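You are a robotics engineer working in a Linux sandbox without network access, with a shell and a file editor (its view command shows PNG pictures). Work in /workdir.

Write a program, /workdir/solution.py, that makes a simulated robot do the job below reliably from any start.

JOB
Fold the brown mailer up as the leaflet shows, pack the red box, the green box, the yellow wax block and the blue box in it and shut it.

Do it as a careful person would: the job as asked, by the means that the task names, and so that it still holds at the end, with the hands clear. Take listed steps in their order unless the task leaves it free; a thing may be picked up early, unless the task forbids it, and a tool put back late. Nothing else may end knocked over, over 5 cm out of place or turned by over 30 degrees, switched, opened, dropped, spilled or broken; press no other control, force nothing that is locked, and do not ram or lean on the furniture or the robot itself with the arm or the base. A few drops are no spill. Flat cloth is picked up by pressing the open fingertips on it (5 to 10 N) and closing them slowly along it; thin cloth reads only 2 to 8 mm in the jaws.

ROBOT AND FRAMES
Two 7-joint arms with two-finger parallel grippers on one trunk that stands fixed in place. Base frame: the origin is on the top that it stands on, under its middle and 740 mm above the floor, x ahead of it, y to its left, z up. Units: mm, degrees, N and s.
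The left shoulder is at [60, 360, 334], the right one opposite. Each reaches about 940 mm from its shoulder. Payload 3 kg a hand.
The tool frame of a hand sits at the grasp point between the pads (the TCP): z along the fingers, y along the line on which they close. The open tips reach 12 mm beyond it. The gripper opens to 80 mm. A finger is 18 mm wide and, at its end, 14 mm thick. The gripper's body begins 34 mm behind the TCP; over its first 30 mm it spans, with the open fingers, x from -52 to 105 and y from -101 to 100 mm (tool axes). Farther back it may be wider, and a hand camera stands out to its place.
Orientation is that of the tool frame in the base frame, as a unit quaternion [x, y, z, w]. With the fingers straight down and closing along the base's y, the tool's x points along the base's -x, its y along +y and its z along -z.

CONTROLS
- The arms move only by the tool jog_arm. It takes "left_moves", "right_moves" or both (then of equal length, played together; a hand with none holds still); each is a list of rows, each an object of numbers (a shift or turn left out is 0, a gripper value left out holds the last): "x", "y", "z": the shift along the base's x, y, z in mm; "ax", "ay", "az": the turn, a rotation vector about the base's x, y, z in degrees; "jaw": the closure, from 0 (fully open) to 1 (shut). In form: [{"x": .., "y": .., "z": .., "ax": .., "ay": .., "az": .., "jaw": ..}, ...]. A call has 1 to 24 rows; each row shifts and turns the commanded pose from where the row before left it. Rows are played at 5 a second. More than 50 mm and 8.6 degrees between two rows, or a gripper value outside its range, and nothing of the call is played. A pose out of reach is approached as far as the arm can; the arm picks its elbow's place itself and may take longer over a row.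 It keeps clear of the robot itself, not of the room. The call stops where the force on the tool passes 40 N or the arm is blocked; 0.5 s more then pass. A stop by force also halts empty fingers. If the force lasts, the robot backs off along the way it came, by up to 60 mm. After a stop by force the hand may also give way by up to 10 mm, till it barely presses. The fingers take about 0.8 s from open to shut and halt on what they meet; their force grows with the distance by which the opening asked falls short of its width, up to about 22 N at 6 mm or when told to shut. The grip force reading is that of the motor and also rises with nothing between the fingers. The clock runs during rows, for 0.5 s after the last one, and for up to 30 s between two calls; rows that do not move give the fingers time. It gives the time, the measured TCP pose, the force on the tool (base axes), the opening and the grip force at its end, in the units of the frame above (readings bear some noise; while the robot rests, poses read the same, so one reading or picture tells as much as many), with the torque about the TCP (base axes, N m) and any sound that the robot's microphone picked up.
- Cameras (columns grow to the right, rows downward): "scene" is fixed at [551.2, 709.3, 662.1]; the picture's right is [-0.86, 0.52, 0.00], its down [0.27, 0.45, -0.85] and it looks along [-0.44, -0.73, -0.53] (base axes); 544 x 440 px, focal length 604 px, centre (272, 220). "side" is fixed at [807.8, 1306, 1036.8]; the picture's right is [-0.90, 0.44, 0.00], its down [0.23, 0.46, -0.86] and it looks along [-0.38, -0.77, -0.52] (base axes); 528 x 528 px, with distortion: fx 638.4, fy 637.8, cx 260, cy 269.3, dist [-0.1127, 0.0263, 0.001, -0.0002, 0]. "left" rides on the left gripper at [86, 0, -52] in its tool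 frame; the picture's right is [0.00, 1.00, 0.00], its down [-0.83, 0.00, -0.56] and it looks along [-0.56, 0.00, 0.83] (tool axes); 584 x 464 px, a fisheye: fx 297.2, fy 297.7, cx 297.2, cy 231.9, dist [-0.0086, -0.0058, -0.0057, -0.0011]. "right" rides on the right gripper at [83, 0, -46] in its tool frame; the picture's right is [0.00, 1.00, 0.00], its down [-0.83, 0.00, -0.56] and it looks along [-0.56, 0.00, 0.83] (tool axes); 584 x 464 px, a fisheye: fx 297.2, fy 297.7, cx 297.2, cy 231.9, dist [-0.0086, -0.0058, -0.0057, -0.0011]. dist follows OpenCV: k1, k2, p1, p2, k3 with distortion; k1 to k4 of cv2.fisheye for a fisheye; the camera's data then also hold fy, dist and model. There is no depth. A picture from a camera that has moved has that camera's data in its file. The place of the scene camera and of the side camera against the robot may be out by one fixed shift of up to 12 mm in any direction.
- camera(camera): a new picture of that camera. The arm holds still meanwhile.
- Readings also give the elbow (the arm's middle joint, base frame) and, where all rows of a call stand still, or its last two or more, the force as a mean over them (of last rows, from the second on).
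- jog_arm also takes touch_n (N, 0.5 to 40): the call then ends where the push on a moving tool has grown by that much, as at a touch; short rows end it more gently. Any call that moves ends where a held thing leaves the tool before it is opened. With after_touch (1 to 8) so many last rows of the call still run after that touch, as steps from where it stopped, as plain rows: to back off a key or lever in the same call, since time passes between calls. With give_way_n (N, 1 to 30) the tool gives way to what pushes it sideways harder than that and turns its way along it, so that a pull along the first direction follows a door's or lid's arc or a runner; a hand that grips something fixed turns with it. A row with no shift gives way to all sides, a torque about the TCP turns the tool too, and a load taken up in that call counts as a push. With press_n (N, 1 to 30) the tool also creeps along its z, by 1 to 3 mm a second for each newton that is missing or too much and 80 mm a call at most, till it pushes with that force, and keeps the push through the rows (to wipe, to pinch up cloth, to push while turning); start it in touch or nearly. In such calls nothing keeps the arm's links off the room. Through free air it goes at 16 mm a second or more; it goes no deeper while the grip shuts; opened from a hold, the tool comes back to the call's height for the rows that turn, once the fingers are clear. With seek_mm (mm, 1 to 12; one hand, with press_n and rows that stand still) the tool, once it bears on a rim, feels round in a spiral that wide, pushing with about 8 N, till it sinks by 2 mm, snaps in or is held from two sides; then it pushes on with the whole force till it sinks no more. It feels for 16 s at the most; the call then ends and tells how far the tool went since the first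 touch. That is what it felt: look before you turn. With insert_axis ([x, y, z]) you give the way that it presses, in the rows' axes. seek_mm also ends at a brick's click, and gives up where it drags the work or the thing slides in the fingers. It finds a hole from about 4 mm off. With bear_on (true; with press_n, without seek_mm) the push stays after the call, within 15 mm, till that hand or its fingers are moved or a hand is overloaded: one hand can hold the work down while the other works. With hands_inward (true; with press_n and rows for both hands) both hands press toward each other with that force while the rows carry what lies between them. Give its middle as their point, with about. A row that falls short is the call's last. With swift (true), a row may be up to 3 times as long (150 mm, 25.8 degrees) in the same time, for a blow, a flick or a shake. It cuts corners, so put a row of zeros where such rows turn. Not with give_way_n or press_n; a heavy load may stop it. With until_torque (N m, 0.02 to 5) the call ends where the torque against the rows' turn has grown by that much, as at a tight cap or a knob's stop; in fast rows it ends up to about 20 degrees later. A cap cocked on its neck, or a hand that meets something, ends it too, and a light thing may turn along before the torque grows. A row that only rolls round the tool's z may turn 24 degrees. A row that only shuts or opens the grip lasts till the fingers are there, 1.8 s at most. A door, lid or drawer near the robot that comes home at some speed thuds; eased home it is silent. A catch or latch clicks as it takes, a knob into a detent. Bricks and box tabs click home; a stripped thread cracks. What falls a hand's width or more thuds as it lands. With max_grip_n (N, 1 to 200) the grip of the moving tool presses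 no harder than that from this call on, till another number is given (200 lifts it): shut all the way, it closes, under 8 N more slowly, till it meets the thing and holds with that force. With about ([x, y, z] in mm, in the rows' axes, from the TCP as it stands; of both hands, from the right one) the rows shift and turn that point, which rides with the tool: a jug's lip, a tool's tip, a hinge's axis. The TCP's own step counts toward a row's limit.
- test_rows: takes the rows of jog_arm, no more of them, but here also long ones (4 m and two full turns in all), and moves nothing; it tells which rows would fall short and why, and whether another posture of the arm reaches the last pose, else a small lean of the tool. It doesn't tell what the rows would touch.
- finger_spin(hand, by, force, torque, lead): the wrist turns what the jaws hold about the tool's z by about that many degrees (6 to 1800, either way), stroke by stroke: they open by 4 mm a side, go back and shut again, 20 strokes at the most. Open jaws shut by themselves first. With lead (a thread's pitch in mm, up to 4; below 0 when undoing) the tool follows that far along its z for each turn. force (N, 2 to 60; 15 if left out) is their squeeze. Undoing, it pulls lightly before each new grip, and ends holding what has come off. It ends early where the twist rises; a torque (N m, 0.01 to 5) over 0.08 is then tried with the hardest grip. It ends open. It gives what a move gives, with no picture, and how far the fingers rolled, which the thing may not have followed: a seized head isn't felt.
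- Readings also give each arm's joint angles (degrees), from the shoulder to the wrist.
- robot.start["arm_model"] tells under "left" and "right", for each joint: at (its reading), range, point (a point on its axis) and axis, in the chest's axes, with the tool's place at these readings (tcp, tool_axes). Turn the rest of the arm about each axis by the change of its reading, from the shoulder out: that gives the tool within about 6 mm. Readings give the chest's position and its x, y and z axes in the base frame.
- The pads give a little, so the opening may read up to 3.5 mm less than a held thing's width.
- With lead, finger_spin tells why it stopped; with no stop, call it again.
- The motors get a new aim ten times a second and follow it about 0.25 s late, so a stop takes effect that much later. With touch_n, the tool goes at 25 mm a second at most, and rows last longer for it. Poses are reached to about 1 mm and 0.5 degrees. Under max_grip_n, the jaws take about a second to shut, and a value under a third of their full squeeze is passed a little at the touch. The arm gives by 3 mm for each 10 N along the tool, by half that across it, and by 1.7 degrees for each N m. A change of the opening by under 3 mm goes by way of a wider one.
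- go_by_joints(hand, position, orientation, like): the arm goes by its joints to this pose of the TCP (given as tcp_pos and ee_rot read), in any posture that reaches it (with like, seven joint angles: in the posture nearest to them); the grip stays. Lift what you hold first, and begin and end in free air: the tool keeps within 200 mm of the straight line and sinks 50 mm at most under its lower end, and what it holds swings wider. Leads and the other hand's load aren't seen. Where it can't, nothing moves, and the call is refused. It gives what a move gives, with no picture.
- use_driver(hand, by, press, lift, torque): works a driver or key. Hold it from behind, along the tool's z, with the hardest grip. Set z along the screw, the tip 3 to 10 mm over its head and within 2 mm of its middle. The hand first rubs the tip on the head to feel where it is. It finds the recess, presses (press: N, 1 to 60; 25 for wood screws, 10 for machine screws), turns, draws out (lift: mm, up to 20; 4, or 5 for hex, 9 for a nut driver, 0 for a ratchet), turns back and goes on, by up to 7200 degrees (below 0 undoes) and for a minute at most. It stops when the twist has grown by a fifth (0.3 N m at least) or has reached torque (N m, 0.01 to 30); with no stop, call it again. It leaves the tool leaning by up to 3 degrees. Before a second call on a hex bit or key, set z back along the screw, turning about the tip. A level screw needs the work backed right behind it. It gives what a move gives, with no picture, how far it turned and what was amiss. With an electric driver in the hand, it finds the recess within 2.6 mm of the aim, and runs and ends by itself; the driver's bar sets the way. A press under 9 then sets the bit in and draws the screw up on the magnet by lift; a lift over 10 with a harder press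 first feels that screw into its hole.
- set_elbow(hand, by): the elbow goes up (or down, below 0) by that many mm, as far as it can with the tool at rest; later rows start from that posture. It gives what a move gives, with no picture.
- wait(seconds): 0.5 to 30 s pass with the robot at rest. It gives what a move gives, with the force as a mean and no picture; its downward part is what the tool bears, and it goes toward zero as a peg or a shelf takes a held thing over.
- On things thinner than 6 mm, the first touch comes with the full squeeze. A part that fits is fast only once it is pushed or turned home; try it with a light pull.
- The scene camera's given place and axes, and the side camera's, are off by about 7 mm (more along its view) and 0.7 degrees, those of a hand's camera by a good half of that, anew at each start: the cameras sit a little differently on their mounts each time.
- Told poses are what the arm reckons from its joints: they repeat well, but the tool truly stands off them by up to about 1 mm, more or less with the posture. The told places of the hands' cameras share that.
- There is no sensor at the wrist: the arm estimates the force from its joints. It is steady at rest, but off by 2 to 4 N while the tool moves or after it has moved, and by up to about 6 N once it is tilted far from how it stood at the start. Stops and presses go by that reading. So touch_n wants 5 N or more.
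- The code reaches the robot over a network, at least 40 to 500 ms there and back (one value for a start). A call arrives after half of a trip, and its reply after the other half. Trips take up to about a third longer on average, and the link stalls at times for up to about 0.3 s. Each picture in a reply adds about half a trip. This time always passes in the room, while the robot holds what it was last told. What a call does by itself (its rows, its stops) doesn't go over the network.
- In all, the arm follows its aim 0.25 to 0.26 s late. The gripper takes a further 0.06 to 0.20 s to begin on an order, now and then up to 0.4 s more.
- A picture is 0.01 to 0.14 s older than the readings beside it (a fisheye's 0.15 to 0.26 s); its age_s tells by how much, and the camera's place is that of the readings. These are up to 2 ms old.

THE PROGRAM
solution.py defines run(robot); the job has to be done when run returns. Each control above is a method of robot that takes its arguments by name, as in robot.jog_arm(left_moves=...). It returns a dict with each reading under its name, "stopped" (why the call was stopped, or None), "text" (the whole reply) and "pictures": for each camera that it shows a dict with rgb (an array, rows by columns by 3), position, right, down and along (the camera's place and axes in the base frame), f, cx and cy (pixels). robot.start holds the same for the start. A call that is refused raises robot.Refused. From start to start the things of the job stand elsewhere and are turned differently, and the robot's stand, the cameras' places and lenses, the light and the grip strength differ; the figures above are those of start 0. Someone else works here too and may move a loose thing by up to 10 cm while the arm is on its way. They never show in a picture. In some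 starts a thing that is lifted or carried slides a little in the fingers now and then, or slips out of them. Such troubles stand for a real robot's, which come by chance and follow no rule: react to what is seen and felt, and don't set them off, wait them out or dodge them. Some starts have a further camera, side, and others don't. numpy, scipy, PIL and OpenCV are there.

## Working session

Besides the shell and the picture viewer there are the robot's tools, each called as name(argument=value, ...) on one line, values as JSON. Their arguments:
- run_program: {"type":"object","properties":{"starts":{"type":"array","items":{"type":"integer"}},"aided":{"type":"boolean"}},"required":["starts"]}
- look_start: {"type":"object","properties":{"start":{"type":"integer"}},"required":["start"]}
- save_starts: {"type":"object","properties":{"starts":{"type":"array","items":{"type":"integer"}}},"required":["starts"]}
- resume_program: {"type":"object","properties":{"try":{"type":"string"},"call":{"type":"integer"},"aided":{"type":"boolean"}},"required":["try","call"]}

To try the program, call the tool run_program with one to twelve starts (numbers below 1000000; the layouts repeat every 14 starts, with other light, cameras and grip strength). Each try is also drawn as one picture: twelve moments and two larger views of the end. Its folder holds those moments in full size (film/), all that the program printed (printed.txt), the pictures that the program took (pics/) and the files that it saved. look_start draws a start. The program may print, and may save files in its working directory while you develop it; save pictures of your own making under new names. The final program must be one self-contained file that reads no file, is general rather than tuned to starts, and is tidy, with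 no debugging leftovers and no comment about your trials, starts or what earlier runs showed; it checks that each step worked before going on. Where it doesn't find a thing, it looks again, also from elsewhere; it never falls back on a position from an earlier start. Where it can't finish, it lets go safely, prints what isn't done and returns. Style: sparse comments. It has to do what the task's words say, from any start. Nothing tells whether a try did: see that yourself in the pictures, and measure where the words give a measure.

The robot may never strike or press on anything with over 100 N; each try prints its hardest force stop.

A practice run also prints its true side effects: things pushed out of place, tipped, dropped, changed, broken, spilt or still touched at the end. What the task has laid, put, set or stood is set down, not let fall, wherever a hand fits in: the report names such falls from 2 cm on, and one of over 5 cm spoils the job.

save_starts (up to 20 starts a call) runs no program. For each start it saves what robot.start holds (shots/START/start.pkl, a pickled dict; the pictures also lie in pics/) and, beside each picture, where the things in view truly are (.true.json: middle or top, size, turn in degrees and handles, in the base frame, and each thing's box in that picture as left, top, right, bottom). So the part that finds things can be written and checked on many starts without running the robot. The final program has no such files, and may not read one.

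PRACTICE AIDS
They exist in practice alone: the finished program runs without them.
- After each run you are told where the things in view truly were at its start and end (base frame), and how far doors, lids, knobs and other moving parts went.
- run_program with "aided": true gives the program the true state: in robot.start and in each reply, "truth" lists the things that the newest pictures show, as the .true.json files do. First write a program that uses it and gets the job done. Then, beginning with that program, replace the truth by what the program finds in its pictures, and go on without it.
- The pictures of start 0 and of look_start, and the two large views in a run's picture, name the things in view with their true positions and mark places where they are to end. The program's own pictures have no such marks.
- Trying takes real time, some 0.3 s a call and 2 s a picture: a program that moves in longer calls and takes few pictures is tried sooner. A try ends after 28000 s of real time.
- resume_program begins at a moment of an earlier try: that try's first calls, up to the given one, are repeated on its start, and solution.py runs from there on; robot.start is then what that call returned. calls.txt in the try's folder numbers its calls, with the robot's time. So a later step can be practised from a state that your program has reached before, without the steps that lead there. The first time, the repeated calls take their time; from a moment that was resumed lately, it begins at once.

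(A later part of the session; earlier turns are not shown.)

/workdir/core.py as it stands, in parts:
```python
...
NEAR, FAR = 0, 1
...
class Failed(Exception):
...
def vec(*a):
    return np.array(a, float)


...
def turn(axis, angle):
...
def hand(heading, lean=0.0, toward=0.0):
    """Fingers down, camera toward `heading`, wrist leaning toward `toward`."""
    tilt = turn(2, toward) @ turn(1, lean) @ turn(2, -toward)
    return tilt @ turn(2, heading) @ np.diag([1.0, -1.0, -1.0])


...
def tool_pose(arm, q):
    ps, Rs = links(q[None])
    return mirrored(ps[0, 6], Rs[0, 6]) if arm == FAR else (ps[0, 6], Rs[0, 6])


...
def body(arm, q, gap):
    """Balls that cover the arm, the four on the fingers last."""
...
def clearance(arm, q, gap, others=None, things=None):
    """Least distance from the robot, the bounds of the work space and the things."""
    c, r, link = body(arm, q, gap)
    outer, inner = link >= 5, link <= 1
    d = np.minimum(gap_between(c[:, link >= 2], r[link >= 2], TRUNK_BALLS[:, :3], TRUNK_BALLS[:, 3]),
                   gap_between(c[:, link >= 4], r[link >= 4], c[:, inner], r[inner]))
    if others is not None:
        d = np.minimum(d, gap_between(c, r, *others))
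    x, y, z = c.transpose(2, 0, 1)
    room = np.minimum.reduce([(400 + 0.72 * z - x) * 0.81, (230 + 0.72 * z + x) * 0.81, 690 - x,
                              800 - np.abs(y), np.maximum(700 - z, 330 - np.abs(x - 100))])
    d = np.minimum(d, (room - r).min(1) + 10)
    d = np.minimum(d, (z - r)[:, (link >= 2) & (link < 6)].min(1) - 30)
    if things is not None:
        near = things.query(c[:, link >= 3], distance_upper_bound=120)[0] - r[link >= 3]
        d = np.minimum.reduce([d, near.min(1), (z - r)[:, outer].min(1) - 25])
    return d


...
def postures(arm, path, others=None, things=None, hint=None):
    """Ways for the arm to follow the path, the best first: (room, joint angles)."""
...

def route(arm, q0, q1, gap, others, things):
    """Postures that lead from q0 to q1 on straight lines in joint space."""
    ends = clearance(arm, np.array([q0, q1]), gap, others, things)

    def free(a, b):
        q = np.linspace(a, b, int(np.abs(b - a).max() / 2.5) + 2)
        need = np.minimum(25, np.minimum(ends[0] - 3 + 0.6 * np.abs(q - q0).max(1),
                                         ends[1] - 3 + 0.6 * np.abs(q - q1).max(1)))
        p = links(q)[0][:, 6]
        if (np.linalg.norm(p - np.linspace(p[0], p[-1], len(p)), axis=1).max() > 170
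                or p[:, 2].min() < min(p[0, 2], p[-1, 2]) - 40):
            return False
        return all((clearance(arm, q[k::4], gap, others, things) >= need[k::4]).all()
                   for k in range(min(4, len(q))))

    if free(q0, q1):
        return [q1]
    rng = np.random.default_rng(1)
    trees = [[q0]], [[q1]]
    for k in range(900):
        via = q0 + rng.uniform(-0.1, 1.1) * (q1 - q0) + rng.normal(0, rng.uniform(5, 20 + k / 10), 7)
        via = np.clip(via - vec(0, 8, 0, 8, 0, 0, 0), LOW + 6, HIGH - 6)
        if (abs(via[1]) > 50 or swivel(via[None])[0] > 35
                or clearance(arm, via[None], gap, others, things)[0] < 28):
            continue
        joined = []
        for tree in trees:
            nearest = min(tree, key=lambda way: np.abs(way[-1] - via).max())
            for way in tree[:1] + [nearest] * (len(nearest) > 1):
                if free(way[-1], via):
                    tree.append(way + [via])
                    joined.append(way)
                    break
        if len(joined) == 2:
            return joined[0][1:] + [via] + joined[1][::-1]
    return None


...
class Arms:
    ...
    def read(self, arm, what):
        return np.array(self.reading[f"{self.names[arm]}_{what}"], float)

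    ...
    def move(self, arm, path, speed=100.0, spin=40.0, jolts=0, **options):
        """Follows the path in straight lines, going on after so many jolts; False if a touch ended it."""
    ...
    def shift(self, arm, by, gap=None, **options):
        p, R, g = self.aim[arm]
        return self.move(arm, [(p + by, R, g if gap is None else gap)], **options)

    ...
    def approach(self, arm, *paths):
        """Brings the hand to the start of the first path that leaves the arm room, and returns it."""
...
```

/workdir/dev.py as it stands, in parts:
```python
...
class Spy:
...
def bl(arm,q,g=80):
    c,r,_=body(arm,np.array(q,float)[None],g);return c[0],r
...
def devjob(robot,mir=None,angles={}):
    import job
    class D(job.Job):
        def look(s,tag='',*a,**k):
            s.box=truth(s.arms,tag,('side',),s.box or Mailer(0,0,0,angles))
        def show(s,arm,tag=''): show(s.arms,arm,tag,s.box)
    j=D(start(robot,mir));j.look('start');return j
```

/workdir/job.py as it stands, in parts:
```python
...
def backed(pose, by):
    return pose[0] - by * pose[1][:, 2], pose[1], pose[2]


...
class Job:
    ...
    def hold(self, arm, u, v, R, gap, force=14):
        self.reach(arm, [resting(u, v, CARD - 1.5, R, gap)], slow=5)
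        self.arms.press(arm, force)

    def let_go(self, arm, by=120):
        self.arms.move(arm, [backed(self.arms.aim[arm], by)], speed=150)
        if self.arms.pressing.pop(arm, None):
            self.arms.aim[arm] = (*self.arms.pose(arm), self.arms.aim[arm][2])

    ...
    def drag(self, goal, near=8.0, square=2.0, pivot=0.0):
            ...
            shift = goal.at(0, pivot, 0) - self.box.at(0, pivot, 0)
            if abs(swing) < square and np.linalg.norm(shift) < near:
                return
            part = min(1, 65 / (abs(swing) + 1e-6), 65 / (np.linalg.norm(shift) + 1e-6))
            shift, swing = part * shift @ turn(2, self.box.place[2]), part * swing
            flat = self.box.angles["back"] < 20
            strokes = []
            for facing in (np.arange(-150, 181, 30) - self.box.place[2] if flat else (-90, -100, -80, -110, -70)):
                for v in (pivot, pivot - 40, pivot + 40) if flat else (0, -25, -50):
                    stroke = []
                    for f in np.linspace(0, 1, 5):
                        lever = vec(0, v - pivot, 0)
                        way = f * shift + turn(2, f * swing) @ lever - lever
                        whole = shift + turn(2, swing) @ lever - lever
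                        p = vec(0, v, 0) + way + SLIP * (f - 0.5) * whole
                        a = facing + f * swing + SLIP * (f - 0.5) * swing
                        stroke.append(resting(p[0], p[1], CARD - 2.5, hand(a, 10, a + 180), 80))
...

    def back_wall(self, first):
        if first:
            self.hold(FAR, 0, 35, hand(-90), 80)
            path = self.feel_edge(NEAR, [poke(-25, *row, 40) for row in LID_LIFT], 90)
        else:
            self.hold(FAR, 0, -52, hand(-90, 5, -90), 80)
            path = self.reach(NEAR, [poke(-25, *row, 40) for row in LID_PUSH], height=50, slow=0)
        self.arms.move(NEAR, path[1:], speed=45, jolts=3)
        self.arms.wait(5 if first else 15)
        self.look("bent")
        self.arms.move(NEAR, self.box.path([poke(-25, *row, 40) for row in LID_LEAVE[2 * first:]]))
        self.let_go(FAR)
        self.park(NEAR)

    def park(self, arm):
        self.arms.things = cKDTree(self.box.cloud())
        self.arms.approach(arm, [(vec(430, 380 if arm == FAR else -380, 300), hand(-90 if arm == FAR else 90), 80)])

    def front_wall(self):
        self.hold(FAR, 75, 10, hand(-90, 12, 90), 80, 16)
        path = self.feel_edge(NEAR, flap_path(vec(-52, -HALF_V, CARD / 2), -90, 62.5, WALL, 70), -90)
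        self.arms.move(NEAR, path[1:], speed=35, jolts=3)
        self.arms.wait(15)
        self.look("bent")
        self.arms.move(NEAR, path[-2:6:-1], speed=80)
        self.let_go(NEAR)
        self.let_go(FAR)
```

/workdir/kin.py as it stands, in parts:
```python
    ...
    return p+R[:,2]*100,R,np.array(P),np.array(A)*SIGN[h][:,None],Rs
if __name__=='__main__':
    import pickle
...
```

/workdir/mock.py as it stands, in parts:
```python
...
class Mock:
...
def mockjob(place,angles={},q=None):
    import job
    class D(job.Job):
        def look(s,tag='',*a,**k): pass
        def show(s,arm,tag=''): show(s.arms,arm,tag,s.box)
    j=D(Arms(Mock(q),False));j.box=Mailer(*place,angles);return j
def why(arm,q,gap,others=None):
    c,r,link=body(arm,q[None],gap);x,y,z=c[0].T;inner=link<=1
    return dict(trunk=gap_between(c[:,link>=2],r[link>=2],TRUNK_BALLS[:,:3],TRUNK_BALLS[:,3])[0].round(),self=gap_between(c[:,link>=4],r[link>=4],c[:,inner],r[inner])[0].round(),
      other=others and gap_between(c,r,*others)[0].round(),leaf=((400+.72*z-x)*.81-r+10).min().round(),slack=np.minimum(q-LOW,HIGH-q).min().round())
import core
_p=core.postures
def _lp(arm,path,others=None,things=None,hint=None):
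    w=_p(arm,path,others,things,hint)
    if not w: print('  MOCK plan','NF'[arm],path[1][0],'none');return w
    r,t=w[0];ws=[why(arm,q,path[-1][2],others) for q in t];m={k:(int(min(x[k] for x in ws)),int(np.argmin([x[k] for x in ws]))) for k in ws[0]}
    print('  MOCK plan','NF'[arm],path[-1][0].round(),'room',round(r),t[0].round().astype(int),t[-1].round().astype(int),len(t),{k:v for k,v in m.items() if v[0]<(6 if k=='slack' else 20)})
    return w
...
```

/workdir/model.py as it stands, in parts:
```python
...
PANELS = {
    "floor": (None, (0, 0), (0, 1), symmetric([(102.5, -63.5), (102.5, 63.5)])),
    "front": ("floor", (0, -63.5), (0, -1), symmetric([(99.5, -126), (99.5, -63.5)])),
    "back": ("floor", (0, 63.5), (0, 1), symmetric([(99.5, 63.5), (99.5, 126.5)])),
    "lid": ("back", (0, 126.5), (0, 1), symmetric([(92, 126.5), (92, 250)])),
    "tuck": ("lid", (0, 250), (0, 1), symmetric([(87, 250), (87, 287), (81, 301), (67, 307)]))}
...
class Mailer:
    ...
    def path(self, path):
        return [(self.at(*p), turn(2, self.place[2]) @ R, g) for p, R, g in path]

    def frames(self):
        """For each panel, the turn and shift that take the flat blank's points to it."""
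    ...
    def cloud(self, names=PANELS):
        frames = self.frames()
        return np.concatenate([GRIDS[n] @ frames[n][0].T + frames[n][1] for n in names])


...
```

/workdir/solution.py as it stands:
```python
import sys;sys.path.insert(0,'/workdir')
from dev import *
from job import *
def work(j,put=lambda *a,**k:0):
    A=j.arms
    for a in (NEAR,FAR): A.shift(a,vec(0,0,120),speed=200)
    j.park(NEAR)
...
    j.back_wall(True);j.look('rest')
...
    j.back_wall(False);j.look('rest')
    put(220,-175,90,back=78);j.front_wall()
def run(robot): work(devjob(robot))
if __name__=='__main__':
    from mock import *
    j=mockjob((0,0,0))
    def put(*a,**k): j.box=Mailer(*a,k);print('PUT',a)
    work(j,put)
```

```bash
cd /workdir && python3 solution.py 2>&1 | grep -a MOCK | tail -5
```

```text
  MOCK plan F [  95. -170.   14.] room 17 [ 66  21  19 131 -13  30  96] [ 71  34  13 128 -21  21 101] 5 {'trunk': (17, 4), 'other': (17, 0)}
  MOCK plan N [ 166. -145.  181.] room 13 [ 42   3  -8 158   1  19  33] [ 29   1   7 153  33  89  15] 19 {'other': (13, 18), 'leaf': (16, 4)}
  MOCK plan N [ 430. -380.  300.] room 30 [ 26 -33 -28 152 -17  59 101] [ 26 -33 -28 152 -17  59 101] 2 {}
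  MOCK plan F [ 126. -172.   14.] room 26 [ 75  20   8 130 -16  30  96] [ 78  33   4 127 -21  21 101] 5 {}
  MOCK plan N [ 217. -147.   36.] room -2 [ 30   3  -6 127  17  92  18] [ 34  26   0 145  32  68   6] 14 {'leaf': (13, 11)}
```

```bash
cd /workdir && python3 - <<'E'
s=open('core.py').read()
s=s.replace('''            if things is not None:
                c, r, link = body(arm, q1, g)''','''            if things is not None and trail.shape[1] == 1:
                c, r, link = body(arm, q1, g)''')
open('core.py','w').write(s)
E
python3 solution.py 2>&1 | grep -a -v '^  File\|^    ' | tail -8
```

```text
  MOCK plan N [ 217. -147.   36.] room 13 [ 30   3  -6 127  17  92  18] [ 34  26   0 145  32  68   6] 14 {'leaf': (13, 11)}
  MOCK plan N [ 430. -380.  300.] room 30 [ 26 -33 -28 152 -17  59 101] [ 26 -33 -28 152 -17  59 101] 2 {}
PUT (220, -175, 90)
  MOCK plan F [ 210. -100.   15.] room 30 [ 64  14   8 141 -32  25 -79] [ 70  28   0 136 -46  16 -66] 5 {}
  MOCK route 3 0.1 [-25.2  17.9]
  MOCK plan N [ 258. -227.   44.] room -12 [  22   -5    2  168    1   16 -157] [   1    8   26  165   16   36 -169] 19 {'other': (4, 18), 'leaf': (-12, 4)}
Traceback (most recent call last):
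core.Failed: the right arm finds no free way
```

```bash
cd /workdir && sed -i 's/put(220,-175,90,back=78)/put(205,-175,90,back=78);A.move(FAR,[raised(A.aim[FAR],0)])/' solution.py && sed -i 's/self.hold(FAR, 75, 10, hand(-90, 12, 90), 80, 16)/self.hold(FAR, 80, 10, hand(-90, 12, 90), 80, 20)/; s/vec(-52, -HALF_V/vec(-54, -HALF_V/' job.py && python3 solution.py 2>&1 | grep -a -v '^  File\|^    ' | tail -4
```

```text
  MOCK plan N [ 243. -229.   44.] room 0 [  24   -7    0  171    0   16 -156] [   1    7   27  167   19   34 -170] 19 {'other': (11, 18), 'leaf': (0, 4), 'slack': (3, 0)}
  MOCK tight 45 N 3 4 [ 348.  -229.    16.7] [  24.   17.   -0.  167.   -0.   -4. -156.]
  MOCK tight 46 N 1 7 [ 347.9 -229.    12.7] [  24.   18.   -0.  166.   -0.   -4. -156.]
  MOCK tight 47 N 2 6 [ 339.9 -229.    12.7] [  25.   18.    0.  168.    0.   -5. -155.]
```

```bash
cd /workdir && sed -i 's/put(205,-175,90/put(245,-175,90/' solution.py && sed -i 's/62.5, WALL, 70), -90)/62.5, WALL, 70, 180), -90)/' job.py && python3 solution.py 2>&1 | grep -a -v '^  File\|^    ' | tail -4
```

```text
PUT (245, -175, 90)
  MOCK plan F [235. -95.  15.] room 30 [ 61  14   8 141 -33  25 -82] [ 66  29   0 136 -46  15 -69] 5 {}
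  MOCK route 4 0.1 [-16.5  18. ]
  MOCK plan N [ 283. -229.   44.] room 11 [ 33  -2 -11 165  -1  17  23] [ 27  10  -1 161  21  39   6] 19 {'other': (11, 18), 'leaf': (13, 4)}
```

```bash
cd /workdir && cat > solution.py <<'E'
import sys;sys.path.insert(0,'/workdir')
from dev import *
from job import *
def work(j,put=lambda *a,**k:0):
    A=j.arms
    for a in (NEAR,FAR): A.shift(a,vec(0,0,120),speed=200)
    j.park(NEAR)
    if j.box.place[2]>0:
        for yaw in (30,-30,-90):
            c=vec(135,-200,0)-turn(2,yaw)@vec(0,65,0)
            j.drag((c[0],c[1],yaw),25,20,pivot=65)
    put(60,-170,-90);j.drag((60,-170,-90),pivot=65)
    j.back_wall(True);j.look('rest')
    put(178,-172,-90,back=50);j.drag((178,-172,-90))
    j.back_wall(False);j.look('rest')
    for goal in ((158,-190,-45),(158,-190,10),(215,-175,50)): j.drag(goal,15,12)
    put(245,-175,90,back=78);j.drag((245,-175,90))
    j.front_wall();j.look('rest')
def run(robot): work(devjob(robot))
if __name__=='__main__':
    from mock import *
    j=mockjob((142,-195,87))
    import job
    d=job.Job.drag
    def drag(s,goal,*a,**k):
        s.look=lambda *a:setattr(s,'box',Mailer(*goal,s.box.angles));print('DRAG',np.round(goal));d(s,goal,*a,**k);del s.look
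    job.Job.drag=drag
    def put(*a,**k): j.box=Mailer(*j.box.place,k);print('PUT',a)
    work(j,put);print(j.arms.reading['t'],j.arms.robot.n)
E
time python3 solution.py 2>&1 | grep -a -v '^  File\|^    ' | cut -c1-170| tail -70
```

```text
  MOCK route 2 0.1 [45.4 17.3]
  MOCK plan N [ 166. -145.  181.] room 13 [ 42   3  -8 158   1  19  33] [ 29   1   7 153  33  89  15] 19 {'other': (13, 18), 'leaf': (16, 4)}
  MOCK plan N [ 430. -380.  300.] room 30 [ 26 -33 -28 152 -17  59 101] [ 26 -33 -28 152 -17  59 101] 2 {}
PUT (178, -172, -90)
DRAG [ 178 -172  -90]
  MOCK plan F [ 144. -171.  114.] room 12 [ 58  21  31 132  -2  31  89] [ 48  23  31 128  -3  34  79] 12 {'trunk': (12, 4)}
  MOCK plan F [ 119. -171.  114.] room -2 [ 50  24  41 131 -12  31  99] [ 39  25  41 129 -12  34  88] 12 {'trunk': (-2, 4)}
  MOCK plan F [  94. -171.  114.] room -12 [ 53  24  41 131 -11  30 101] [ 42  25  41 130 -12  33  90] 12 {'trunk': (-12, 0)}
  MOCK plan F [ 144. -171.  114.] room 16 [ 57  22  32 130  -3  33  80] [ 47  23  31 127  -5  37  71] 12 {'trunk': (16, 4)}
  MOCK plan F [ 119. -171.  114.] room 5 [ 53  24  38 130  -9  33  87] [ 43  25  38 128  -9  36  77] 12 {'trunk': (5, 0), 'other': (16, 0)}
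  MOCK plan F [  94. -171.  114.] room -5 [ 45  29  49 129 -21  34  98] [ 34  29  49 128 -21  37  87] 12 {'trunk': (-5, 4), 'other': (13, 2)}
  MOCK plan F [ 144. -171.  114.] room 6 [ 63  20  27 133   3  28  96] [ 52  21  27 130   1  32  86] 12 {'trunk': (6, 0)}
  MOCK plan F [ 119. -171.  114.] room -7 [ 59  21  33 133  -3  27 103] [ 47  22  34 131  -4  31  92] 12 {'trunk': (-7, 0)}
  MOCK plan F [  94. -171.  114.] room -19 [ 57  23  37 132  -8  27 109] [ 44  23  39 131  -9  30  98] 12 {'trunk': (-19, 0), 'slack': (5, 4)}
  MOCK plan F [ 144. -171.  114.] room 16 [ 60  22  29 129  -2  36  70] [ 51  23  28 126  -3  39  60] 12 {'trunk': (16, 0), 'other': (17, 0)}
  MOCK plan F [ 119. -171.  114.] room 8 [ 53  25  39 129 -10  36  78] [ 43  25  38 127 -11  39  68] 12 {'trunk': (8, 0), 'other': (9, 2)}
  MOCK plan F [  94. -171.  114.] room 1 [ 44  30  50 128 -23  37  89] [ 34  30  50 127 -22  40  78] 12 {'trunk': (1, 4), 'other': (6, 2)}
  MOCK plan F [ 144. -171.  114.] room 1 [ 61  20  29 134   0  25 108] [ 49  22  30 131  -1  29  98] 12 {'trunk': (1, 4)}
  MOCK plan F [ 119. -171.  114.] room -13 [ 62  20  30 134  -1  25 112] [ 49  21  32 132  -3  28 101] 12 {'trunk': (-13, 0), 'slack': (3, 4)}
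  MOCK plan F [  94. -171.  114.] room -29 [ 66  20  29 134  -1  24 114] [ 52  21  32 133  -2  27 104] 12 {'trunk': (-29, 0), 'slack': (1, 4)}
  MOCK route 2 0.0 [22.8 16.4]
  MOCK plan F [ 126. -172.   14.] room 26 [ 75  20   8 130 -16  30  96] [ 78  33   4 127 -21  21 101] 5 {}
  MOCK plan N [ 217. -147.   36.] room 13 [ 30   3  -6 127  17  92  18] [ 34  26   0 145  32  68   6] 14 {'leaf': (13, 11)}
  MOCK plan N [ 430. -380.  300.] room 30 [ 26 -33 -28 152 -17  59 101] [ 26 -33 -28 152 -17  59 101] 2 {}
DRAG [ 158 -190  -45]
  MOCK plan F [ 152. -195.  114.] room 21 [ 97  23 -22 125  26  42  42] [115  25 -33 127  42  30 107] 16 {}
  MOCK plan F [ 137. -218.  114.] room -3 [ 75  19   3 128  13  38  53] [ 98  24 -15 125  28  27 119] 16 {'trunk': (-3, 12), 'other': (6, 13), 'slack': (0, 15)}
  MOCK plan F [ 121. -241.  114.] room -30 [ 84  18  -4 130  17  37  53] [105  28 -21 120  32  29 118] 16 {'trunk': (-30, 12), 'other': (-21, 13), 'slack': (1, 15)}
  MOCK plan F [ 152. -195.  114.] room 27 [ 78  21  -3 124  13  42  41] [ 97  22 -16 128  30  28 104] 16 {}
DRAG [ 158 -190   10]
  MOCK plan F [ 158.  -190.    13.9] none
  MOCK plan F [ 133.7 -205.6   13.9] none
  MOCK plan F [ 109.4 -221.2   13.9] none
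  MOCK plan F [ 158.  -190.    13.9] none
  MOCK plan F [ 133.7 -205.6   13.9] none
  MOCK plan F [ 109.4 -221.2   13.9] none
  MOCK plan F [ 158.  -190.    13.9] none
  MOCK plan F [ 133.7 -205.6   13.9] none
  MOCK plan F [ 180. -243.  114.] room -19 [  25   44   58  121  -47   38 -209] [  48   31   31  118  -39   31 -127] 16 {'trunk': (-19, 6), 'other': (4, 6), 'slack': (0, 
  MOCK plan F [ 158.  -190.    13.9] none
  MOCK plan F [ 133.7 -205.6   13.9] none
  MOCK plan F [ 109.4 -221.2   13.9] none
  MOCK plan F [ 158. -190.  114.] room 14 [  16   41   60  126  -49   35 -202] [  44   25   35  128  -43   29 -111] 16 {}
  MOCK plan F [ 169. -217.  114.] room 7 [  23   39   56  125  -45   34 -202] [  52   27   27  123  -37   29 -116] 16 {'trunk': (7, 5)}
  MOCK plan F [ 180. -243.  114.] room -18 [  38   33   44  124  -30   29 -209] [  73   27    6  119  -18   27 -130] 16 {'trunk': (-18, 6), 'other': (2, 12), 'slack': (0,
  MOCK route 2 0.1 [36.1 43. ]
DRAG [ 215 -175   50]
  MOCK plan F [ 232. -170.  114.] room 30 [  51   23   28  131  -23   20 -175] [  76   20   -4  130  -14   23 -122] 16 {}
PUT (245, -175, 90)
DRAG [ 245 -175   90]
  MOCK plan F [ 254. -175.  114.] room 14 [  76   19   -1  133  -10   19 -148] [ 99  25 -27 124   2  32 -96] 16 {}
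  MOCK plan F [ 281. -170.  114.] room 11 [  73   22    1  128  -11   21 -149] [ 94  25 -25 123   1  32 -97] 16 {}
  MOCK plan F [ 308. -165.  114.] room 8 [  51   27   21  121  -29   26 -138] [ 65  24   1 122 -19  34 -87] 16 {}
  MOCK plan F [ 254. -175.  114.] room 14 [  74   19    0  133   -7   18 -161] [ 102   25  -29  125    5   30 -107] 16 {}
  MOCK plan F [ 281. -170.  114.] room 12 [  73   22    1  128   -7   20 -163] [  98   26  -28  125    5   30 -110] 16 {}
  MOCK plan F [ 308. -165.  114.] room 14 [  89   26  -15  123   11   23 -176] [ 110   32  -43  123   22   32 -124] 16 {}
  MOCK plan F [ 254. -175.  114.] room 14 [  64   20   10  131  -23   22 -128] [ 80  23  -9 123 -11  36 -76] 16 {}
  MOCK plan F [ 281. -170.  114.] room 10 [  69   23    5  127  -18   23 -133] [ 86  25 -17 122  -6  35 -83] 16 {}
  MOCK plan F [ 308. -165.  114.] room 9 [  54   27   19  121  -29   28 -127] [ 66  24   1 120 -18  36 -77] 16 {}
  MOCK plan F [ 254. -175.  114.] room 14 [  67   19    7  133   -8   18 -171] [  98   24  -26  127    3   27 -116] 16 {}
  MOCK plan F [ 281. -170.  114.] room 13 [  72   22    2  128   -2   20 -176] [ 100   26  -31  126    9   27 -123] 16 {}
  MOCK plan F [ 308. -165.  114.] room 17 [  85   26  -12  123   12   22 -188] [ 108   31  -41  124   22   29 -135] 16 {}
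  MOCK plan F [ 254. -175.  114.] room 16 [  59   20   15  130  -28   25 -114] [ 72  24   0 121 -15  39 -64] 16 {}
  MOCK plan F [ 281. -170.  114.] room 11 [  74   23    0  126  -16   25 -124] [ 88  25 -19 121  -3  37 -75] 16 {}
  MOCK plan F [ 308. -165.  114.] room 10 [  53   27   20  120  -31   30 -115] [ 62  25   4 119 -19  39 -67] 16 {}
  MOCK route 2 0.0 [14.1 17.3]
  MOCK plan F [235. -95.  15.] room 30 [ 61  14   8 141 -33  25 -82] [ 66  29   0 136 -46  15 -69] 5 {}
  MOCK route 3 0.0 [13.1 18. ]
  MOCK plan N [ 283. -229.   44.] room 11 [ 33  -2 -11 165  -1  17  23] [ 27  10  -1 161  21  39   6] 19 {'other': (11, 18), 'leaf': (13, 4)}
270.6 104
real	0m12.046s
user	0m10.297s
sys	0m1.869s
```

```bash
cd /workdir && python3 - <<'E'
s=open('job.py').read()
s=s.replace("if flat else (0, -25, -50):","if flat else (35, 0):")
s=s.replace('''    def back_wall(self, first):''','''    def pinch(self, panel, u, v, gap=80):
        """The two poses, in the mailer's frame, that take a panel by its free edge."""
        R, t = Mailer(0, 0, 0, self.box.angles).frames()[panel]
        z, y = -R @ vec(*PANELS[panel][2], 0), R[:, 2]
        return [(t + R @ vec(u, v, 0), np.c_[np.cross(s * y, z), s * y, z], gap) for s in (1, -1)]

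    def steer(self, arm, grips, places):
        """Takes the mailer by a standing panel and slides it through the places; the hand keeps hold."""
        self.arms.things = cKDTree(self.box.cloud())
        path = self.arms.approach(arm, *[
            self.box.path([backed(grip, 60), grip]) + [Mailer(*place).path([(*grip[:2], 0)])[0] for place in places]
            for grip in grips])
        self.arms.move(arm, path[1:2])
        self.arms.move(arm, [(*path[1][:2], 0)] * 2)
        if self.arms.gap(arm) < 0.5:
            raise Failed("the mailer wasn't gripped")
        self.arms.move(arm, path[2:], speed=70, spin=35, jolts=2)

    def release(self, arm, by=70):
        self.arms.move(arm, [(*self.arms.aim[arm][:2], 80)] * 2)
        self.let_go(arm, by)

    def back_wall(self, first):''')
open('job.py','w').write(s)
s=open('solution.py').read()
s=s.replace('''    for goal in ((158,-190,-45),(158,-190,10),(215,-175,50)): j.drag(goal,15,12)
    put(245,-175,90,back=78);j.drag((245,-175,90))
''','''    put(178,-172,-90,back=78)
    j.steer(FAR,j.pinch('tuck',0,290),[(165,-185,-65),(158,-190,-40),(158,-190,-15),(158,-190,10),(175,-182,30),(215,-175,50),(240,-175,70),(245,-175,90)]);j.show(FAR);j.release(FAR);j.look('turned')
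    put(245,-175,90,back=78)
''').replace("Mailer(*j.box.place,k)","Mailer(*a,k)")
open('solution.py','w').write(s)
E
time python3 solution.py 2>&1 | grep -a -v '^  File\|^    ' | cut -c1-150| awk '{ if ($0 ~ /plan F/) {c++; if (c<=3) print} else {if(c>3) print "   ..."c; c=0; print}}'
```

```text
  MOCK tight 1 N -24 67 [ 651.5 -225.9  396.7] [ 9.  8.  4. 98. -1. 73. 14.]
  MOCK plan N [ 430. -380.  300.] room 30 [ -3 -29   0 153   0  57  87] [ -3 -29   0 153   0  57  87] 2 {}
DRAG [ 168. -256.   30.]
  MOCK plan F [ 152. -203.  114.] room -14 [ 93  21  -5 125  19  38  60] [ 78  26   4 115  -7  48 -17] 16 {'trunk': (2, 2), 'other': (-14, 14)}
  MOCK plan F [ 166. -247.  114.] room -11 [ 67  21  16 126   6  37  65] [ 59  35  25 104 -22  55  -9] 16 {'trunk': (3, 7), 'other': (-11, 14)}
  MOCK plan F [ 138. -158.  114.] room -23 [ 99  22  -6 124  20  38  64] [ 80  20   2 126  -6  44 -17] 16 {'trunk': (-6, 4), 'other': (-23, 2)}
   ...36
  MOCK route 2 0.1 [11.4  9.4]
DRAG [ 102. -256.  -30.]
  MOCK plan F [ 135. -200.  114.] room 9 [ 97  22 -15 127  29  27 107] [ 79  25   3 117   6  46  29] 16 {'trunk': (9, 11), 'other': (9, 15)}
  MOCK plan F [ 103. -235.  114.] room -35 [ 94  27 -15 119  28  32 105] [ 81  29   4 110   5  49  33] 16 {'trunk': (-34, 11), 'other': (-35, 15)}
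  MOCK plan F [ 167. -165.  114.] room 19 [101  17 -15 135  29  24 109] [ 77  21   1 123   7  44  24] 16 {'trunk': (19, 0)}
   ...6
  MOCK route 3 0.0 [30.9 34. ]
DRAG [  70. -200.  -90.]
  MOCK plan F [ 135. -200.  114.] room -21 [ 85  26  -3 116   4  48   7] [ 74  23   9 123 -23  38 -66] 16 {'trunk': (11, 12), 'other': (-21, 14)}
  MOCK plan F [  89. -190.  114.] room -34 [ 86  32  -2 106   4  52   9] [ 78  22  10 125 -23  38 -62] 16 {'trunk': (-15, 4), 'other': (-34, 0)}
  MOCK plan F [ 181. -210.  114.] room -3 [ 84  20  -4 125   4  45   5] [ 71  25   8 119 -22  38 -71] 16 {'other': (-3, 14)}
   ...18
  MOCK route 2 0.0 [35.1 24.1]
PUT (60, -170, -90)
DRAG [  60 -170  -90]
  MOCK plan F [  95. -170.   14.] room 17 [ 66  21  19 131 -13  30  96] [ 71  34  13 128 -21  21 101] 5 {'trunk': (17, 4), 'other': (17, 0)}
  MOCK route 2 0.1 [42.6 17.3]
  MOCK plan N [ 166. -145.  181.] room 13 [ 42   3  -8 158   1  19  33] [ 29   1   7 153  33  89  15] 19 {'other': (13, 18), 'leaf': (16, 4)}
  MOCK plan N [ 430. -380.  300.] room 30 [ 26 -33 -28 152 -17  59 101] [ 26 -33 -28 152 -17  59 101] 2 {}
PUT (178, -172, -90)
DRAG [ 178 -172  -90]
  MOCK plan F [ 126. -172.   14.] room 26 [ 75  20   8 130 -16  30  96] [ 78  33   4 127 -21  21 101] 5 {}
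  MOCK plan N [ 217. -147.   36.] room 13 [ 30   3  -6 127  17  92  18] [ 34  26   0 145  32  68   6] 14 {'leaf': (13, 11)}
  MOCK plan N [ 430. -380.  300.] room 30 [ 26 -33 -28 152 -17  59 101] [ 26 -33 -28 152 -17  59 101] 2 {}
PUT (178, -172, -90)
  MOCK plan F [ 134. -175.  223.] room 13 [   1   28   69  110  -16   65 -193] [-73  -7 157 128 -13  45   4] 22 {'trunk': (13, 18)}
  MOCK plan F [ 288.6 -172.   223.1] none
  MOCK route 3 0.3 [22.6 50.6]
#61  F t 163.8 [  3.  -43.6 223. ] err [-0.  0. -0.] F [0. 0. 0.] q [-71  -7 156 128 -13  45   4] gap 2.0
PUT (245, -175, 90)
  MOCK plan F [235. -95.  15.] room 30 [ 61  14   8 141 -33  25 -82] [ 66  29   0 136 -46  15 -69] 5 {}
  MOCK route 2 0.0 [16.5 18. ]
  MOCK plan N [ 283. -229.   44.] room 11 [ 33  -2 -11 165  -1  17  23] [ 27  10  -1 161  21  39   6] 19 {'other': (11, 18), 'leaf': (13, 4)}
214.4 79
real	0m8.515s
user	0m7.315s
sys	0m1.232s
```

```bash
cd /workdir && cat > t.py <<'E'
from mock import *
import core,job
from job import *
P=[(178,-172,-90),(165,-185,-65),(158,-190,-40),(158,-190,-15),(158,-190,10),(175,-182,30),(215,-175,50),(240,-175,70),(245,-175,90)]
for park in ((430,-380,300),(350,-580,300)):
  qn=mock._p(NEAR,[(vec(*park),hand(-45+180),80)])[0][1][0] if 0 else core.postures(NEAR,[(vec(*park),hand(180),80)])[0][1][0]
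  for lean in (12,0):
    g=(vec(0,110 if lean else 95,225),hand(0,lean,90),0)
    for h in (0,180):
        g=(g[0],hand(h,lean,90),0)
        w=core.postures(FAR,[Mailer(*p).path([g])[0] for p in P],bl(NEAR,qn))
        for r,t in w[:6]: print(lean,h,round(r),t[0].round(),t[-1].round())
E
python3 t.py
```

```text
Traceback (most recent call last):
  File "/workdir/t.py", line 6, in <module>
    qn=mock._p(NEAR,[(vec(*park),hand(-45+180),80)])[0][1][0] if 0 else core.postures(NEAR,[(vec(*park),hand(180),80)])[0][1][0]
                                                                        ~~~~~~~~~~~~~^^^^^^^^^^^^^^^^^^^^^^^^^^^^^^^^^^
  File "/workdir/mock.py", line 39, in _lp
    r,t=w[0];ws=[why(arm,q,path[-1][2],others) for q in t];m={k:(int(min(x[k] for x in ws)),int(np.argmin([x[k] for x in ws]))) for k in ws[0]}
                                                                     ~~~^^^^^^^^^^^^^^^^^^
TypeError: '<' not supported between instances of 'NoneType' and 'NoneType'
```

```bash
cd /workdir && sed -i 's/other=others and gap_between(c,r,\*others)\[0\].round()/other=gap_between(c,r,*others)[0].round() if others else 99/' mock.py && python3 t.py
```

```text
  MOCK plan N [ 430. -380.  300.] room 30 [ -1 -29  -2 153  -1  57  -2] [ -1 -29  -2 153  -1  57  -2] 2 {}
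  MOCK plan F [ 135. -175.  225.] room 14 [   3   34   67  114  -23   59 -189] [-72  -7 156 128 -13  45   4] 18 {'trunk': (14, 14)}
12 0 14 [   3.   34.   67.  114.  -23.   59. -189.] [-72.  -7. 156. 128. -13.  45.   4.]
12 0 8 [  -3.   46.   77.  113.  -38.   65. -180.] [-57.  -8. 141. 128. -10.  45.   2.]
12 0 -19 [  39.   17.   26.  115.    4.   56. -208.] [-27. -17. 111. 128.   6.  44. -10.]
12 0 -37 [  31.   18.   35.  115.    1.   55. -205.] [-19. -28. 102. 128.  22.  47. -21.]
12 0 -46 [  23.   20.   44.  115.   -3.   56. -202.] [-16. -40.  97. 126.  36.  52. -31.]
12 0 -46 [  15.   24.   53.  115.   -9.   56. -198.] [-15. -51.  93. 125.  48.  59. -38.]
  MOCK plan F [ 264.7 -138.5  225. ] none
  MOCK plan F [ 150. -175.  225.] room 23 [  47   12   22  120   -6   48 -197] [ 52   8  29 127  -5  46  -6] 18 {}
0 0 23 [  47.   12.   22.  120.   -6.   48. -197.] [ 52.   8.  29. 127.  -5.  46.  -6.]
0 0 30 [  -0.   37.   75.  118.  -42.   60. -174.] [-39. -15. 118. 126.  18.  48. -22.]
0 0 22 [  49.   12.   20.  120.   -6.   48. -198.] [ 54.   8.  26. 127.  -5.  46.  -6.]
0 0 22 [  38.   13.   31.  120.   -9.   49. -195.] [ 43.   9.  38. 127.  -7.  47.  -4.]
0 0 21 [  52.   12.   17.  120.   -5.   48. -199.] [ 58.   7.  23. 127.  -4.  46.  -7.]
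0 0 22 [  30.   15.   40.  120.  -13.   49. -193.] [ 33.  10.  48. 127. -11.  47.  -2.]
  MOCK plan F [ 251.1 -144.9  225. ] none
  MOCK plan N [ 350. -580.  300.] room 30 [-41 -31   4 154   2  57 -39] [-41 -31   4 154   2  57 -39] 2 {}
  MOCK plan F [ 135. -175.  225.] room 14 [   3   34   67  114  -23   59 -189] [-72  -7 156 128 -13  45   4] 18 {'trunk': (14, 14)}
12 0 14 [   3.   34.   67.  114.  -23.   59. -189.] [-72.  -7. 156. 128. -13.  45.   4.]
12 0 8 [  -3.   46.   77.  113.  -38.   65. -180.] [-57.  -8. 141. 128. -10.  45.   2.]
12 0 -19 [  39.   17.   26.  115.    4.   56. -208.] [-27. -17. 111. 128.   6.  44. -10.]
12 0 -37 [  31.   18.   35.  115.    1.   55. -205.] [-19. -28. 102. 128.  22.  47. -21.]
12 0 -46 [  23.   20.   44.  115.   -3.   56. -202.] [-16. -40.  97. 126.  36.  52. -31.]
12 0 -46 [  15.   24.   53.  115.   -9.   56. -198.] [-15. -51.  93. 125.  48.  59. -38.]
  MOCK plan F [ 264.7 -138.5  225. ] none
  MOCK plan F [ 150. -175.  225.] room 23 [  47   12   22  120   -6   48 -197] [ 52   8  29 127  -5  46  -6] 18 {}
0 0 23 [  47.   12.   22.  120.   -6.   48. -197.] [ 52.   8.  29. 127.  -5.  46.  -6.]
0 0 30 [  -0.   37.   75.  118.  -42.   60. -174.] [-39. -15. 118. 126.  18.  48. -22.]
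0 0 22 [  49.   12.   20.  120.   -6.   48. -198.] [ 54.   8.  26. 127.  -5.  46.  -6.]
0 0 22 [  38.   13.   31.  120.   -9.   49. -195.] [ 43.   9.  38. 127.  -7.  47.  -4.]
0 0 21 [  52.   12.   17.  120.   -5.   48. -199.] [ 58.   7.  23. 127.  -4.  46.  -7.]
0 0 22 [  30.   15.   40.  120.  -13.   49. -193.] [ 33.  10.  48. 127. -11.  47.  -2.]
  MOCK plan F [ 251.1 -144.9  225. ] none
```

```bash
cd /workdir && python3 - <<'E'
s=open('job.py').read()
s=s.replace('''        z, y = -R @ vec(*PANELS[panel][2], 0), R[:, 2]
        return [(t + R @ vec(u, v, 0), np.c_[np.cross(s * y, z), s * y, z], gap) for s in (1, -1)]
''','''        normal = np.degrees(np.arctan2(R[1, 2], R[0, 2]))
        return [(t + R @ vec(u, v, 0), hand(normal + side), gap) for side in (90, -90)]
''')
s=s.replace("[(vec(430, 380 if arm == FAR else -380, 300), hand(-90 if arm == FAR else 90), 80)]","[(vec(360, 580 if arm == FAR else -580, 300), hand(180), 80)]")
open('job.py','w').write(s)
s=open('solution.py').read()
s=s.replace("c=vec(135,-200,0)","c=vec(175,-180,0)")
open('solution.py','w').write(s)
E
cat > m.sh <<'E'
python3 ${1:-solution.py} 2>&1 | grep -a -v '^    ' | cut -c1-190| awk '{ if ($0 ~ /MOCK plan/) {c++; if (c<=2) print; else l=$0} else {if(c>2) print "   ..."c l; c=0; print}}'
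E
chmod +x m.sh; ./m.sh | head -24
```

```text
  MOCK tight 1 N -24 67 [ 651.5 -225.9  396.7] [ 9.  8.  4. 98. -1. 73. 14.]
  MOCK plan N [ 360. -580.  300.] room 30 [-40 -29   3 153   2  57 -38] [-40 -29   3 153   2  57 -38] 2 {}
DRAG [ 208. -236.   30.]
  MOCK plan F [ 161. -182.  114.] room 4 [ 90  21  -1 127  19  32  84] [ 72  23   7 120   3  45  27] 16 {'trunk': (4, 2), 'other': (11, 0)}
  MOCK plan F [ 189. -215.  114.] room 18 [ 82  20   3 128  17  32  81] [ 67  29  10 111   0  49  27] 16 {'trunk': (18, 8), 'other': (18, 15)}
   ...8  MOCK plan F [ 189. -215.  114.] room 22 [ 89  19  -4 131  22  25 108] [ 68  27   8 114   7  44  51] 16 {}
DRAG [ 142. -236.  -30.]
  MOCK plan F [ 175. -180.  114.] room -5 [ 77  22  -1 123  15  40  53] [ 69  24  11 120 -13  46 -20] 16 {'other': (-5, 14)}
  MOCK plan F [ 143. -215.  114.] room -50 [ 78  28  -5 114  16  44  50] [ 75  28   8 113 -11  49 -18] 16 {'trunk': (15, 8), 'other': (-50, 14)}
   ...3  MOCK plan F [ 207. -145.  114.] room 30 [ 87  17  -8 132  20  37  51] [ 74  20   1 126  -8  43 -27] 16 {}
DRAG [ 110. -180.  -90.]
  MOCK plan F [ 175. -180.  114.] room -3 [ 79  24   0 120  -5  46 -19] [ 63  21  15 129 -29  29 -95] 16 {'other': (-3, 2)}
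  MOCK plan F [ 129. -170.  114.] room -46 [ 85  29  -4 110  -2  50 -19] [ 72  18  11 132 -27  28 -92] 16 {'trunk': (16, 10), 'other': (-46, 2)}
   ...3  MOCK plan F [ 221. -190.  114.] room 30 [ 78  18  -2 128  -6  42 -21] [  59   23   15  125  -29   30 -101] 16 {}
PUT (60, -170, -90)
DRAG [  60 -170  -90]
  MOCK plan F [  95. -170.   14.] room 19 [ 59  22  26 131 -18  31  99] [ 65  35  18 127 -28  22 106] 5 {'trunk': (19, 4)}
  MOCK plan N [ 166. -145.  181.] room 9 [ 34   3   0 158   0  19  34] [ 16   1  20 153  33  89  15] 19 {'other': (9, 18), 'leaf': (16, 4)}
   ...3  MOCK plan N [ 360. -580.  300.] room 29 [-40 -29   3 153   2  57 -38] [-40 -29   3 153   2  57 -38] 2 {}
  MOCK route None 0.8 [28.2 29.1]
  MOCK route None 0.9 [28.2 35. ]
  MOCK route None 1.0 [28.2 35. ]
Traceback (most recent call last):
  File "/workdir/solution.py", line 30, in <module>
```

```bash
cd /workdir && python3 - <<'E'
s=open('mock.py').read()
s=s.replace('''    return w
core.route=_lr''','''    if w is None:
        for q in np.linspace(a[1],a[2],6): print('      ',q.round(),tool_pose(a[0],q)[0],clearance(a[0],q[None],*a[3:]),{k:int(v) for k,v in why(a[0],q,a[3],a[4]).items()})
    return w
core.route=_lr''')
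open('mock.py','w').write(s)
E
python3 solution.py 2>&1 | grep -a -A6 -m1 'route None'
```

```text
  MOCK route None 0.9 [28.2 29.1]
       [ 18. -14.  14. 147.  26.  93.  20.] [ 245.  -145.1  261. ] [28.2] {'trunk': 212, 'self': 167, 'other': 28, 'leaf': 181, 'slack': 27}
       [  6. -17.  12. 148.  21.  86.   9.] [ 313.4 -209.5  256.5] [19.5] {'trunk': 225, 'self': 162, 'other': 19, 'leaf': 169, 'slack': 26}
       [ -5. -20.  10. 149.  16.  78.  -3.] [ 363.1 -291.8  258.3] [14.9] {'trunk': 237, 'self': 165, 'other': 15, 'leaf': 143, 'slack': 25}
       [-17. -23.   8. 150.  11.  71. -15.] [ 389.  -386.2  266.4] [15.1] {'trunk': 231, 'self': 161, 'other': 15, 'leaf': 140, 'slack': 24}
       [-28. -26.   5. 151.   7.  64. -26.] [ 388.  -484.9  280.5] [20.1] {'trunk': 223, 'self': 156, 'other': 20, 'leaf': 160, 'slack': 23}
       [-40. -29.   3. 153.   2.  57. -38.] [ 360. -580.  300.] [29.1] {'trunk': 212, 'self': 151, 'other': 29, 'leaf': 203, 'slack': 21}
```

```bash
cd /workdir && python3 - <<'E'
s=open('core.py').read()
s=s.replace("def route(arm, q0, q1, gap, others, things):","def route(arm, q0, q1, gap, others, things, margin=24):")
s=s.replace("need = np.minimum(25, np.minimum(ends[0] - 3 + 0.6 * np.abs(q - q0).max(1),\n                                         ends[1]","need = np.minimum(margin, np.minimum(ends[0] - 3 + 0.6 * np.abs(q - q0).max(1),\n                                             ends[1]")
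s=s.replace("for k in range(900):","for k in range(500):").replace("20 + k / 10","20 + k / 6")
s=s.replace('''joined[1][::-1]
    return None''','''joined[1][::-1]
    return route(arm, q0, q1, gap, others, things, margin / 2) if margin > 6 else None''')
open('core.py','w').write(s)
s=open('mock.py').read()
s=s.replace("*a[3:]","*a[3:6]")
open('mock.py','w').write(s)
E
./m.sh | tail -n +19
```

```text
   ...3  MOCK plan N [ 360. -580.  300.] room 29 [-40 -29   3 153   2  57 -38] [-40 -29   3 153   2  57 -38] 2 {}
PUT (178, -172, -90)
DRAG [ 178 -172  -90]
  MOCK plan F [ 126. -172.   14.] room 26 [ 75  20   8 130 -16  30  96] [ 78  33   4 127 -21  21 101] 5 {}
  MOCK plan N [ 217. -147.   36.] room 13 [ 30   3  -6 127  17  92  18] [ 34  26   0 145  32  68   6] 14 {'leaf': (13, 11)}
   ...3  MOCK plan N [ 360. -580.  300.] room 30 [-46 -29   9 153   5  57 -41] [-46 -29   9 153   5  57 -41] 2 {}
PUT (178, -172, -90)
  MOCK plan F [ 134. -175.  223.] room 27 [  -2   27   76  114  -30   62 -183] [-50 -10 132 127  10  47 -15] 22 {}
  MOCK route 2 0.5 [22.6 48.3]
#55  F t 145.2 [  3.  -43.6 223. ] err [ 0.  0. -0.] F [0. 0. 0.] q [-47 -11 129 127  11  47 -16] gap 2.0
PUT (245, -175, 90)
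  MOCK plan F [235. -95.  15.] room 30 [ 61  14   8 141 -33  25 -82] [ 66  29   0 136 -46  15 -69] 5 {}
  MOCK route 2 0.0 [23.5 18. ]
  MOCK plan N [ 283. -229.   44.] room 11 [ 33  -2 -11 165  -1  17  23] [ 27  10  -1 161  21  39   6] 19 {'other': (11, 18), 'leaf': (13, 4)}
195.8 73
```

```bash
cd /workdir && sed -i "s/j.pinch('tuck',0,290)/moved(j.pinch('tuck',0,290),vec(0,-15,0))/" solution.py && ./m.sh | tail -8
```

```text
  MOCK plan F [ 149. -175.  223.] room 30 [  -2   26   77  116  -29   61 -182] [-43 -13 123 127  15  47 -20] 22 {}
  MOCK route 2 0.5 [22.6 38.7]
#55  F t 145.2 [  3.  -28.6 223. ] err [ 0.  0. -0.] F [0. 0. 0.] q [-44 -13 123 127  15  47 -20] gap 2.0
PUT (245, -175, 90)
  MOCK plan F [235. -95.  15.] room 30 [ 61  14   8 141 -33  25 -82] [ 66  29   0 136 -46  15 -69] 5 {}
  MOCK route 2 0.0 [27.6 18. ]
  MOCK plan N [ 283. -229.   44.] room 11 [ 33  -2 -11 165  -1  17  23] [ 27  10  -1 161  21  39   6] 19 {'other': (11, 18), 'leaf': (13, 4)}
195.8 73
```

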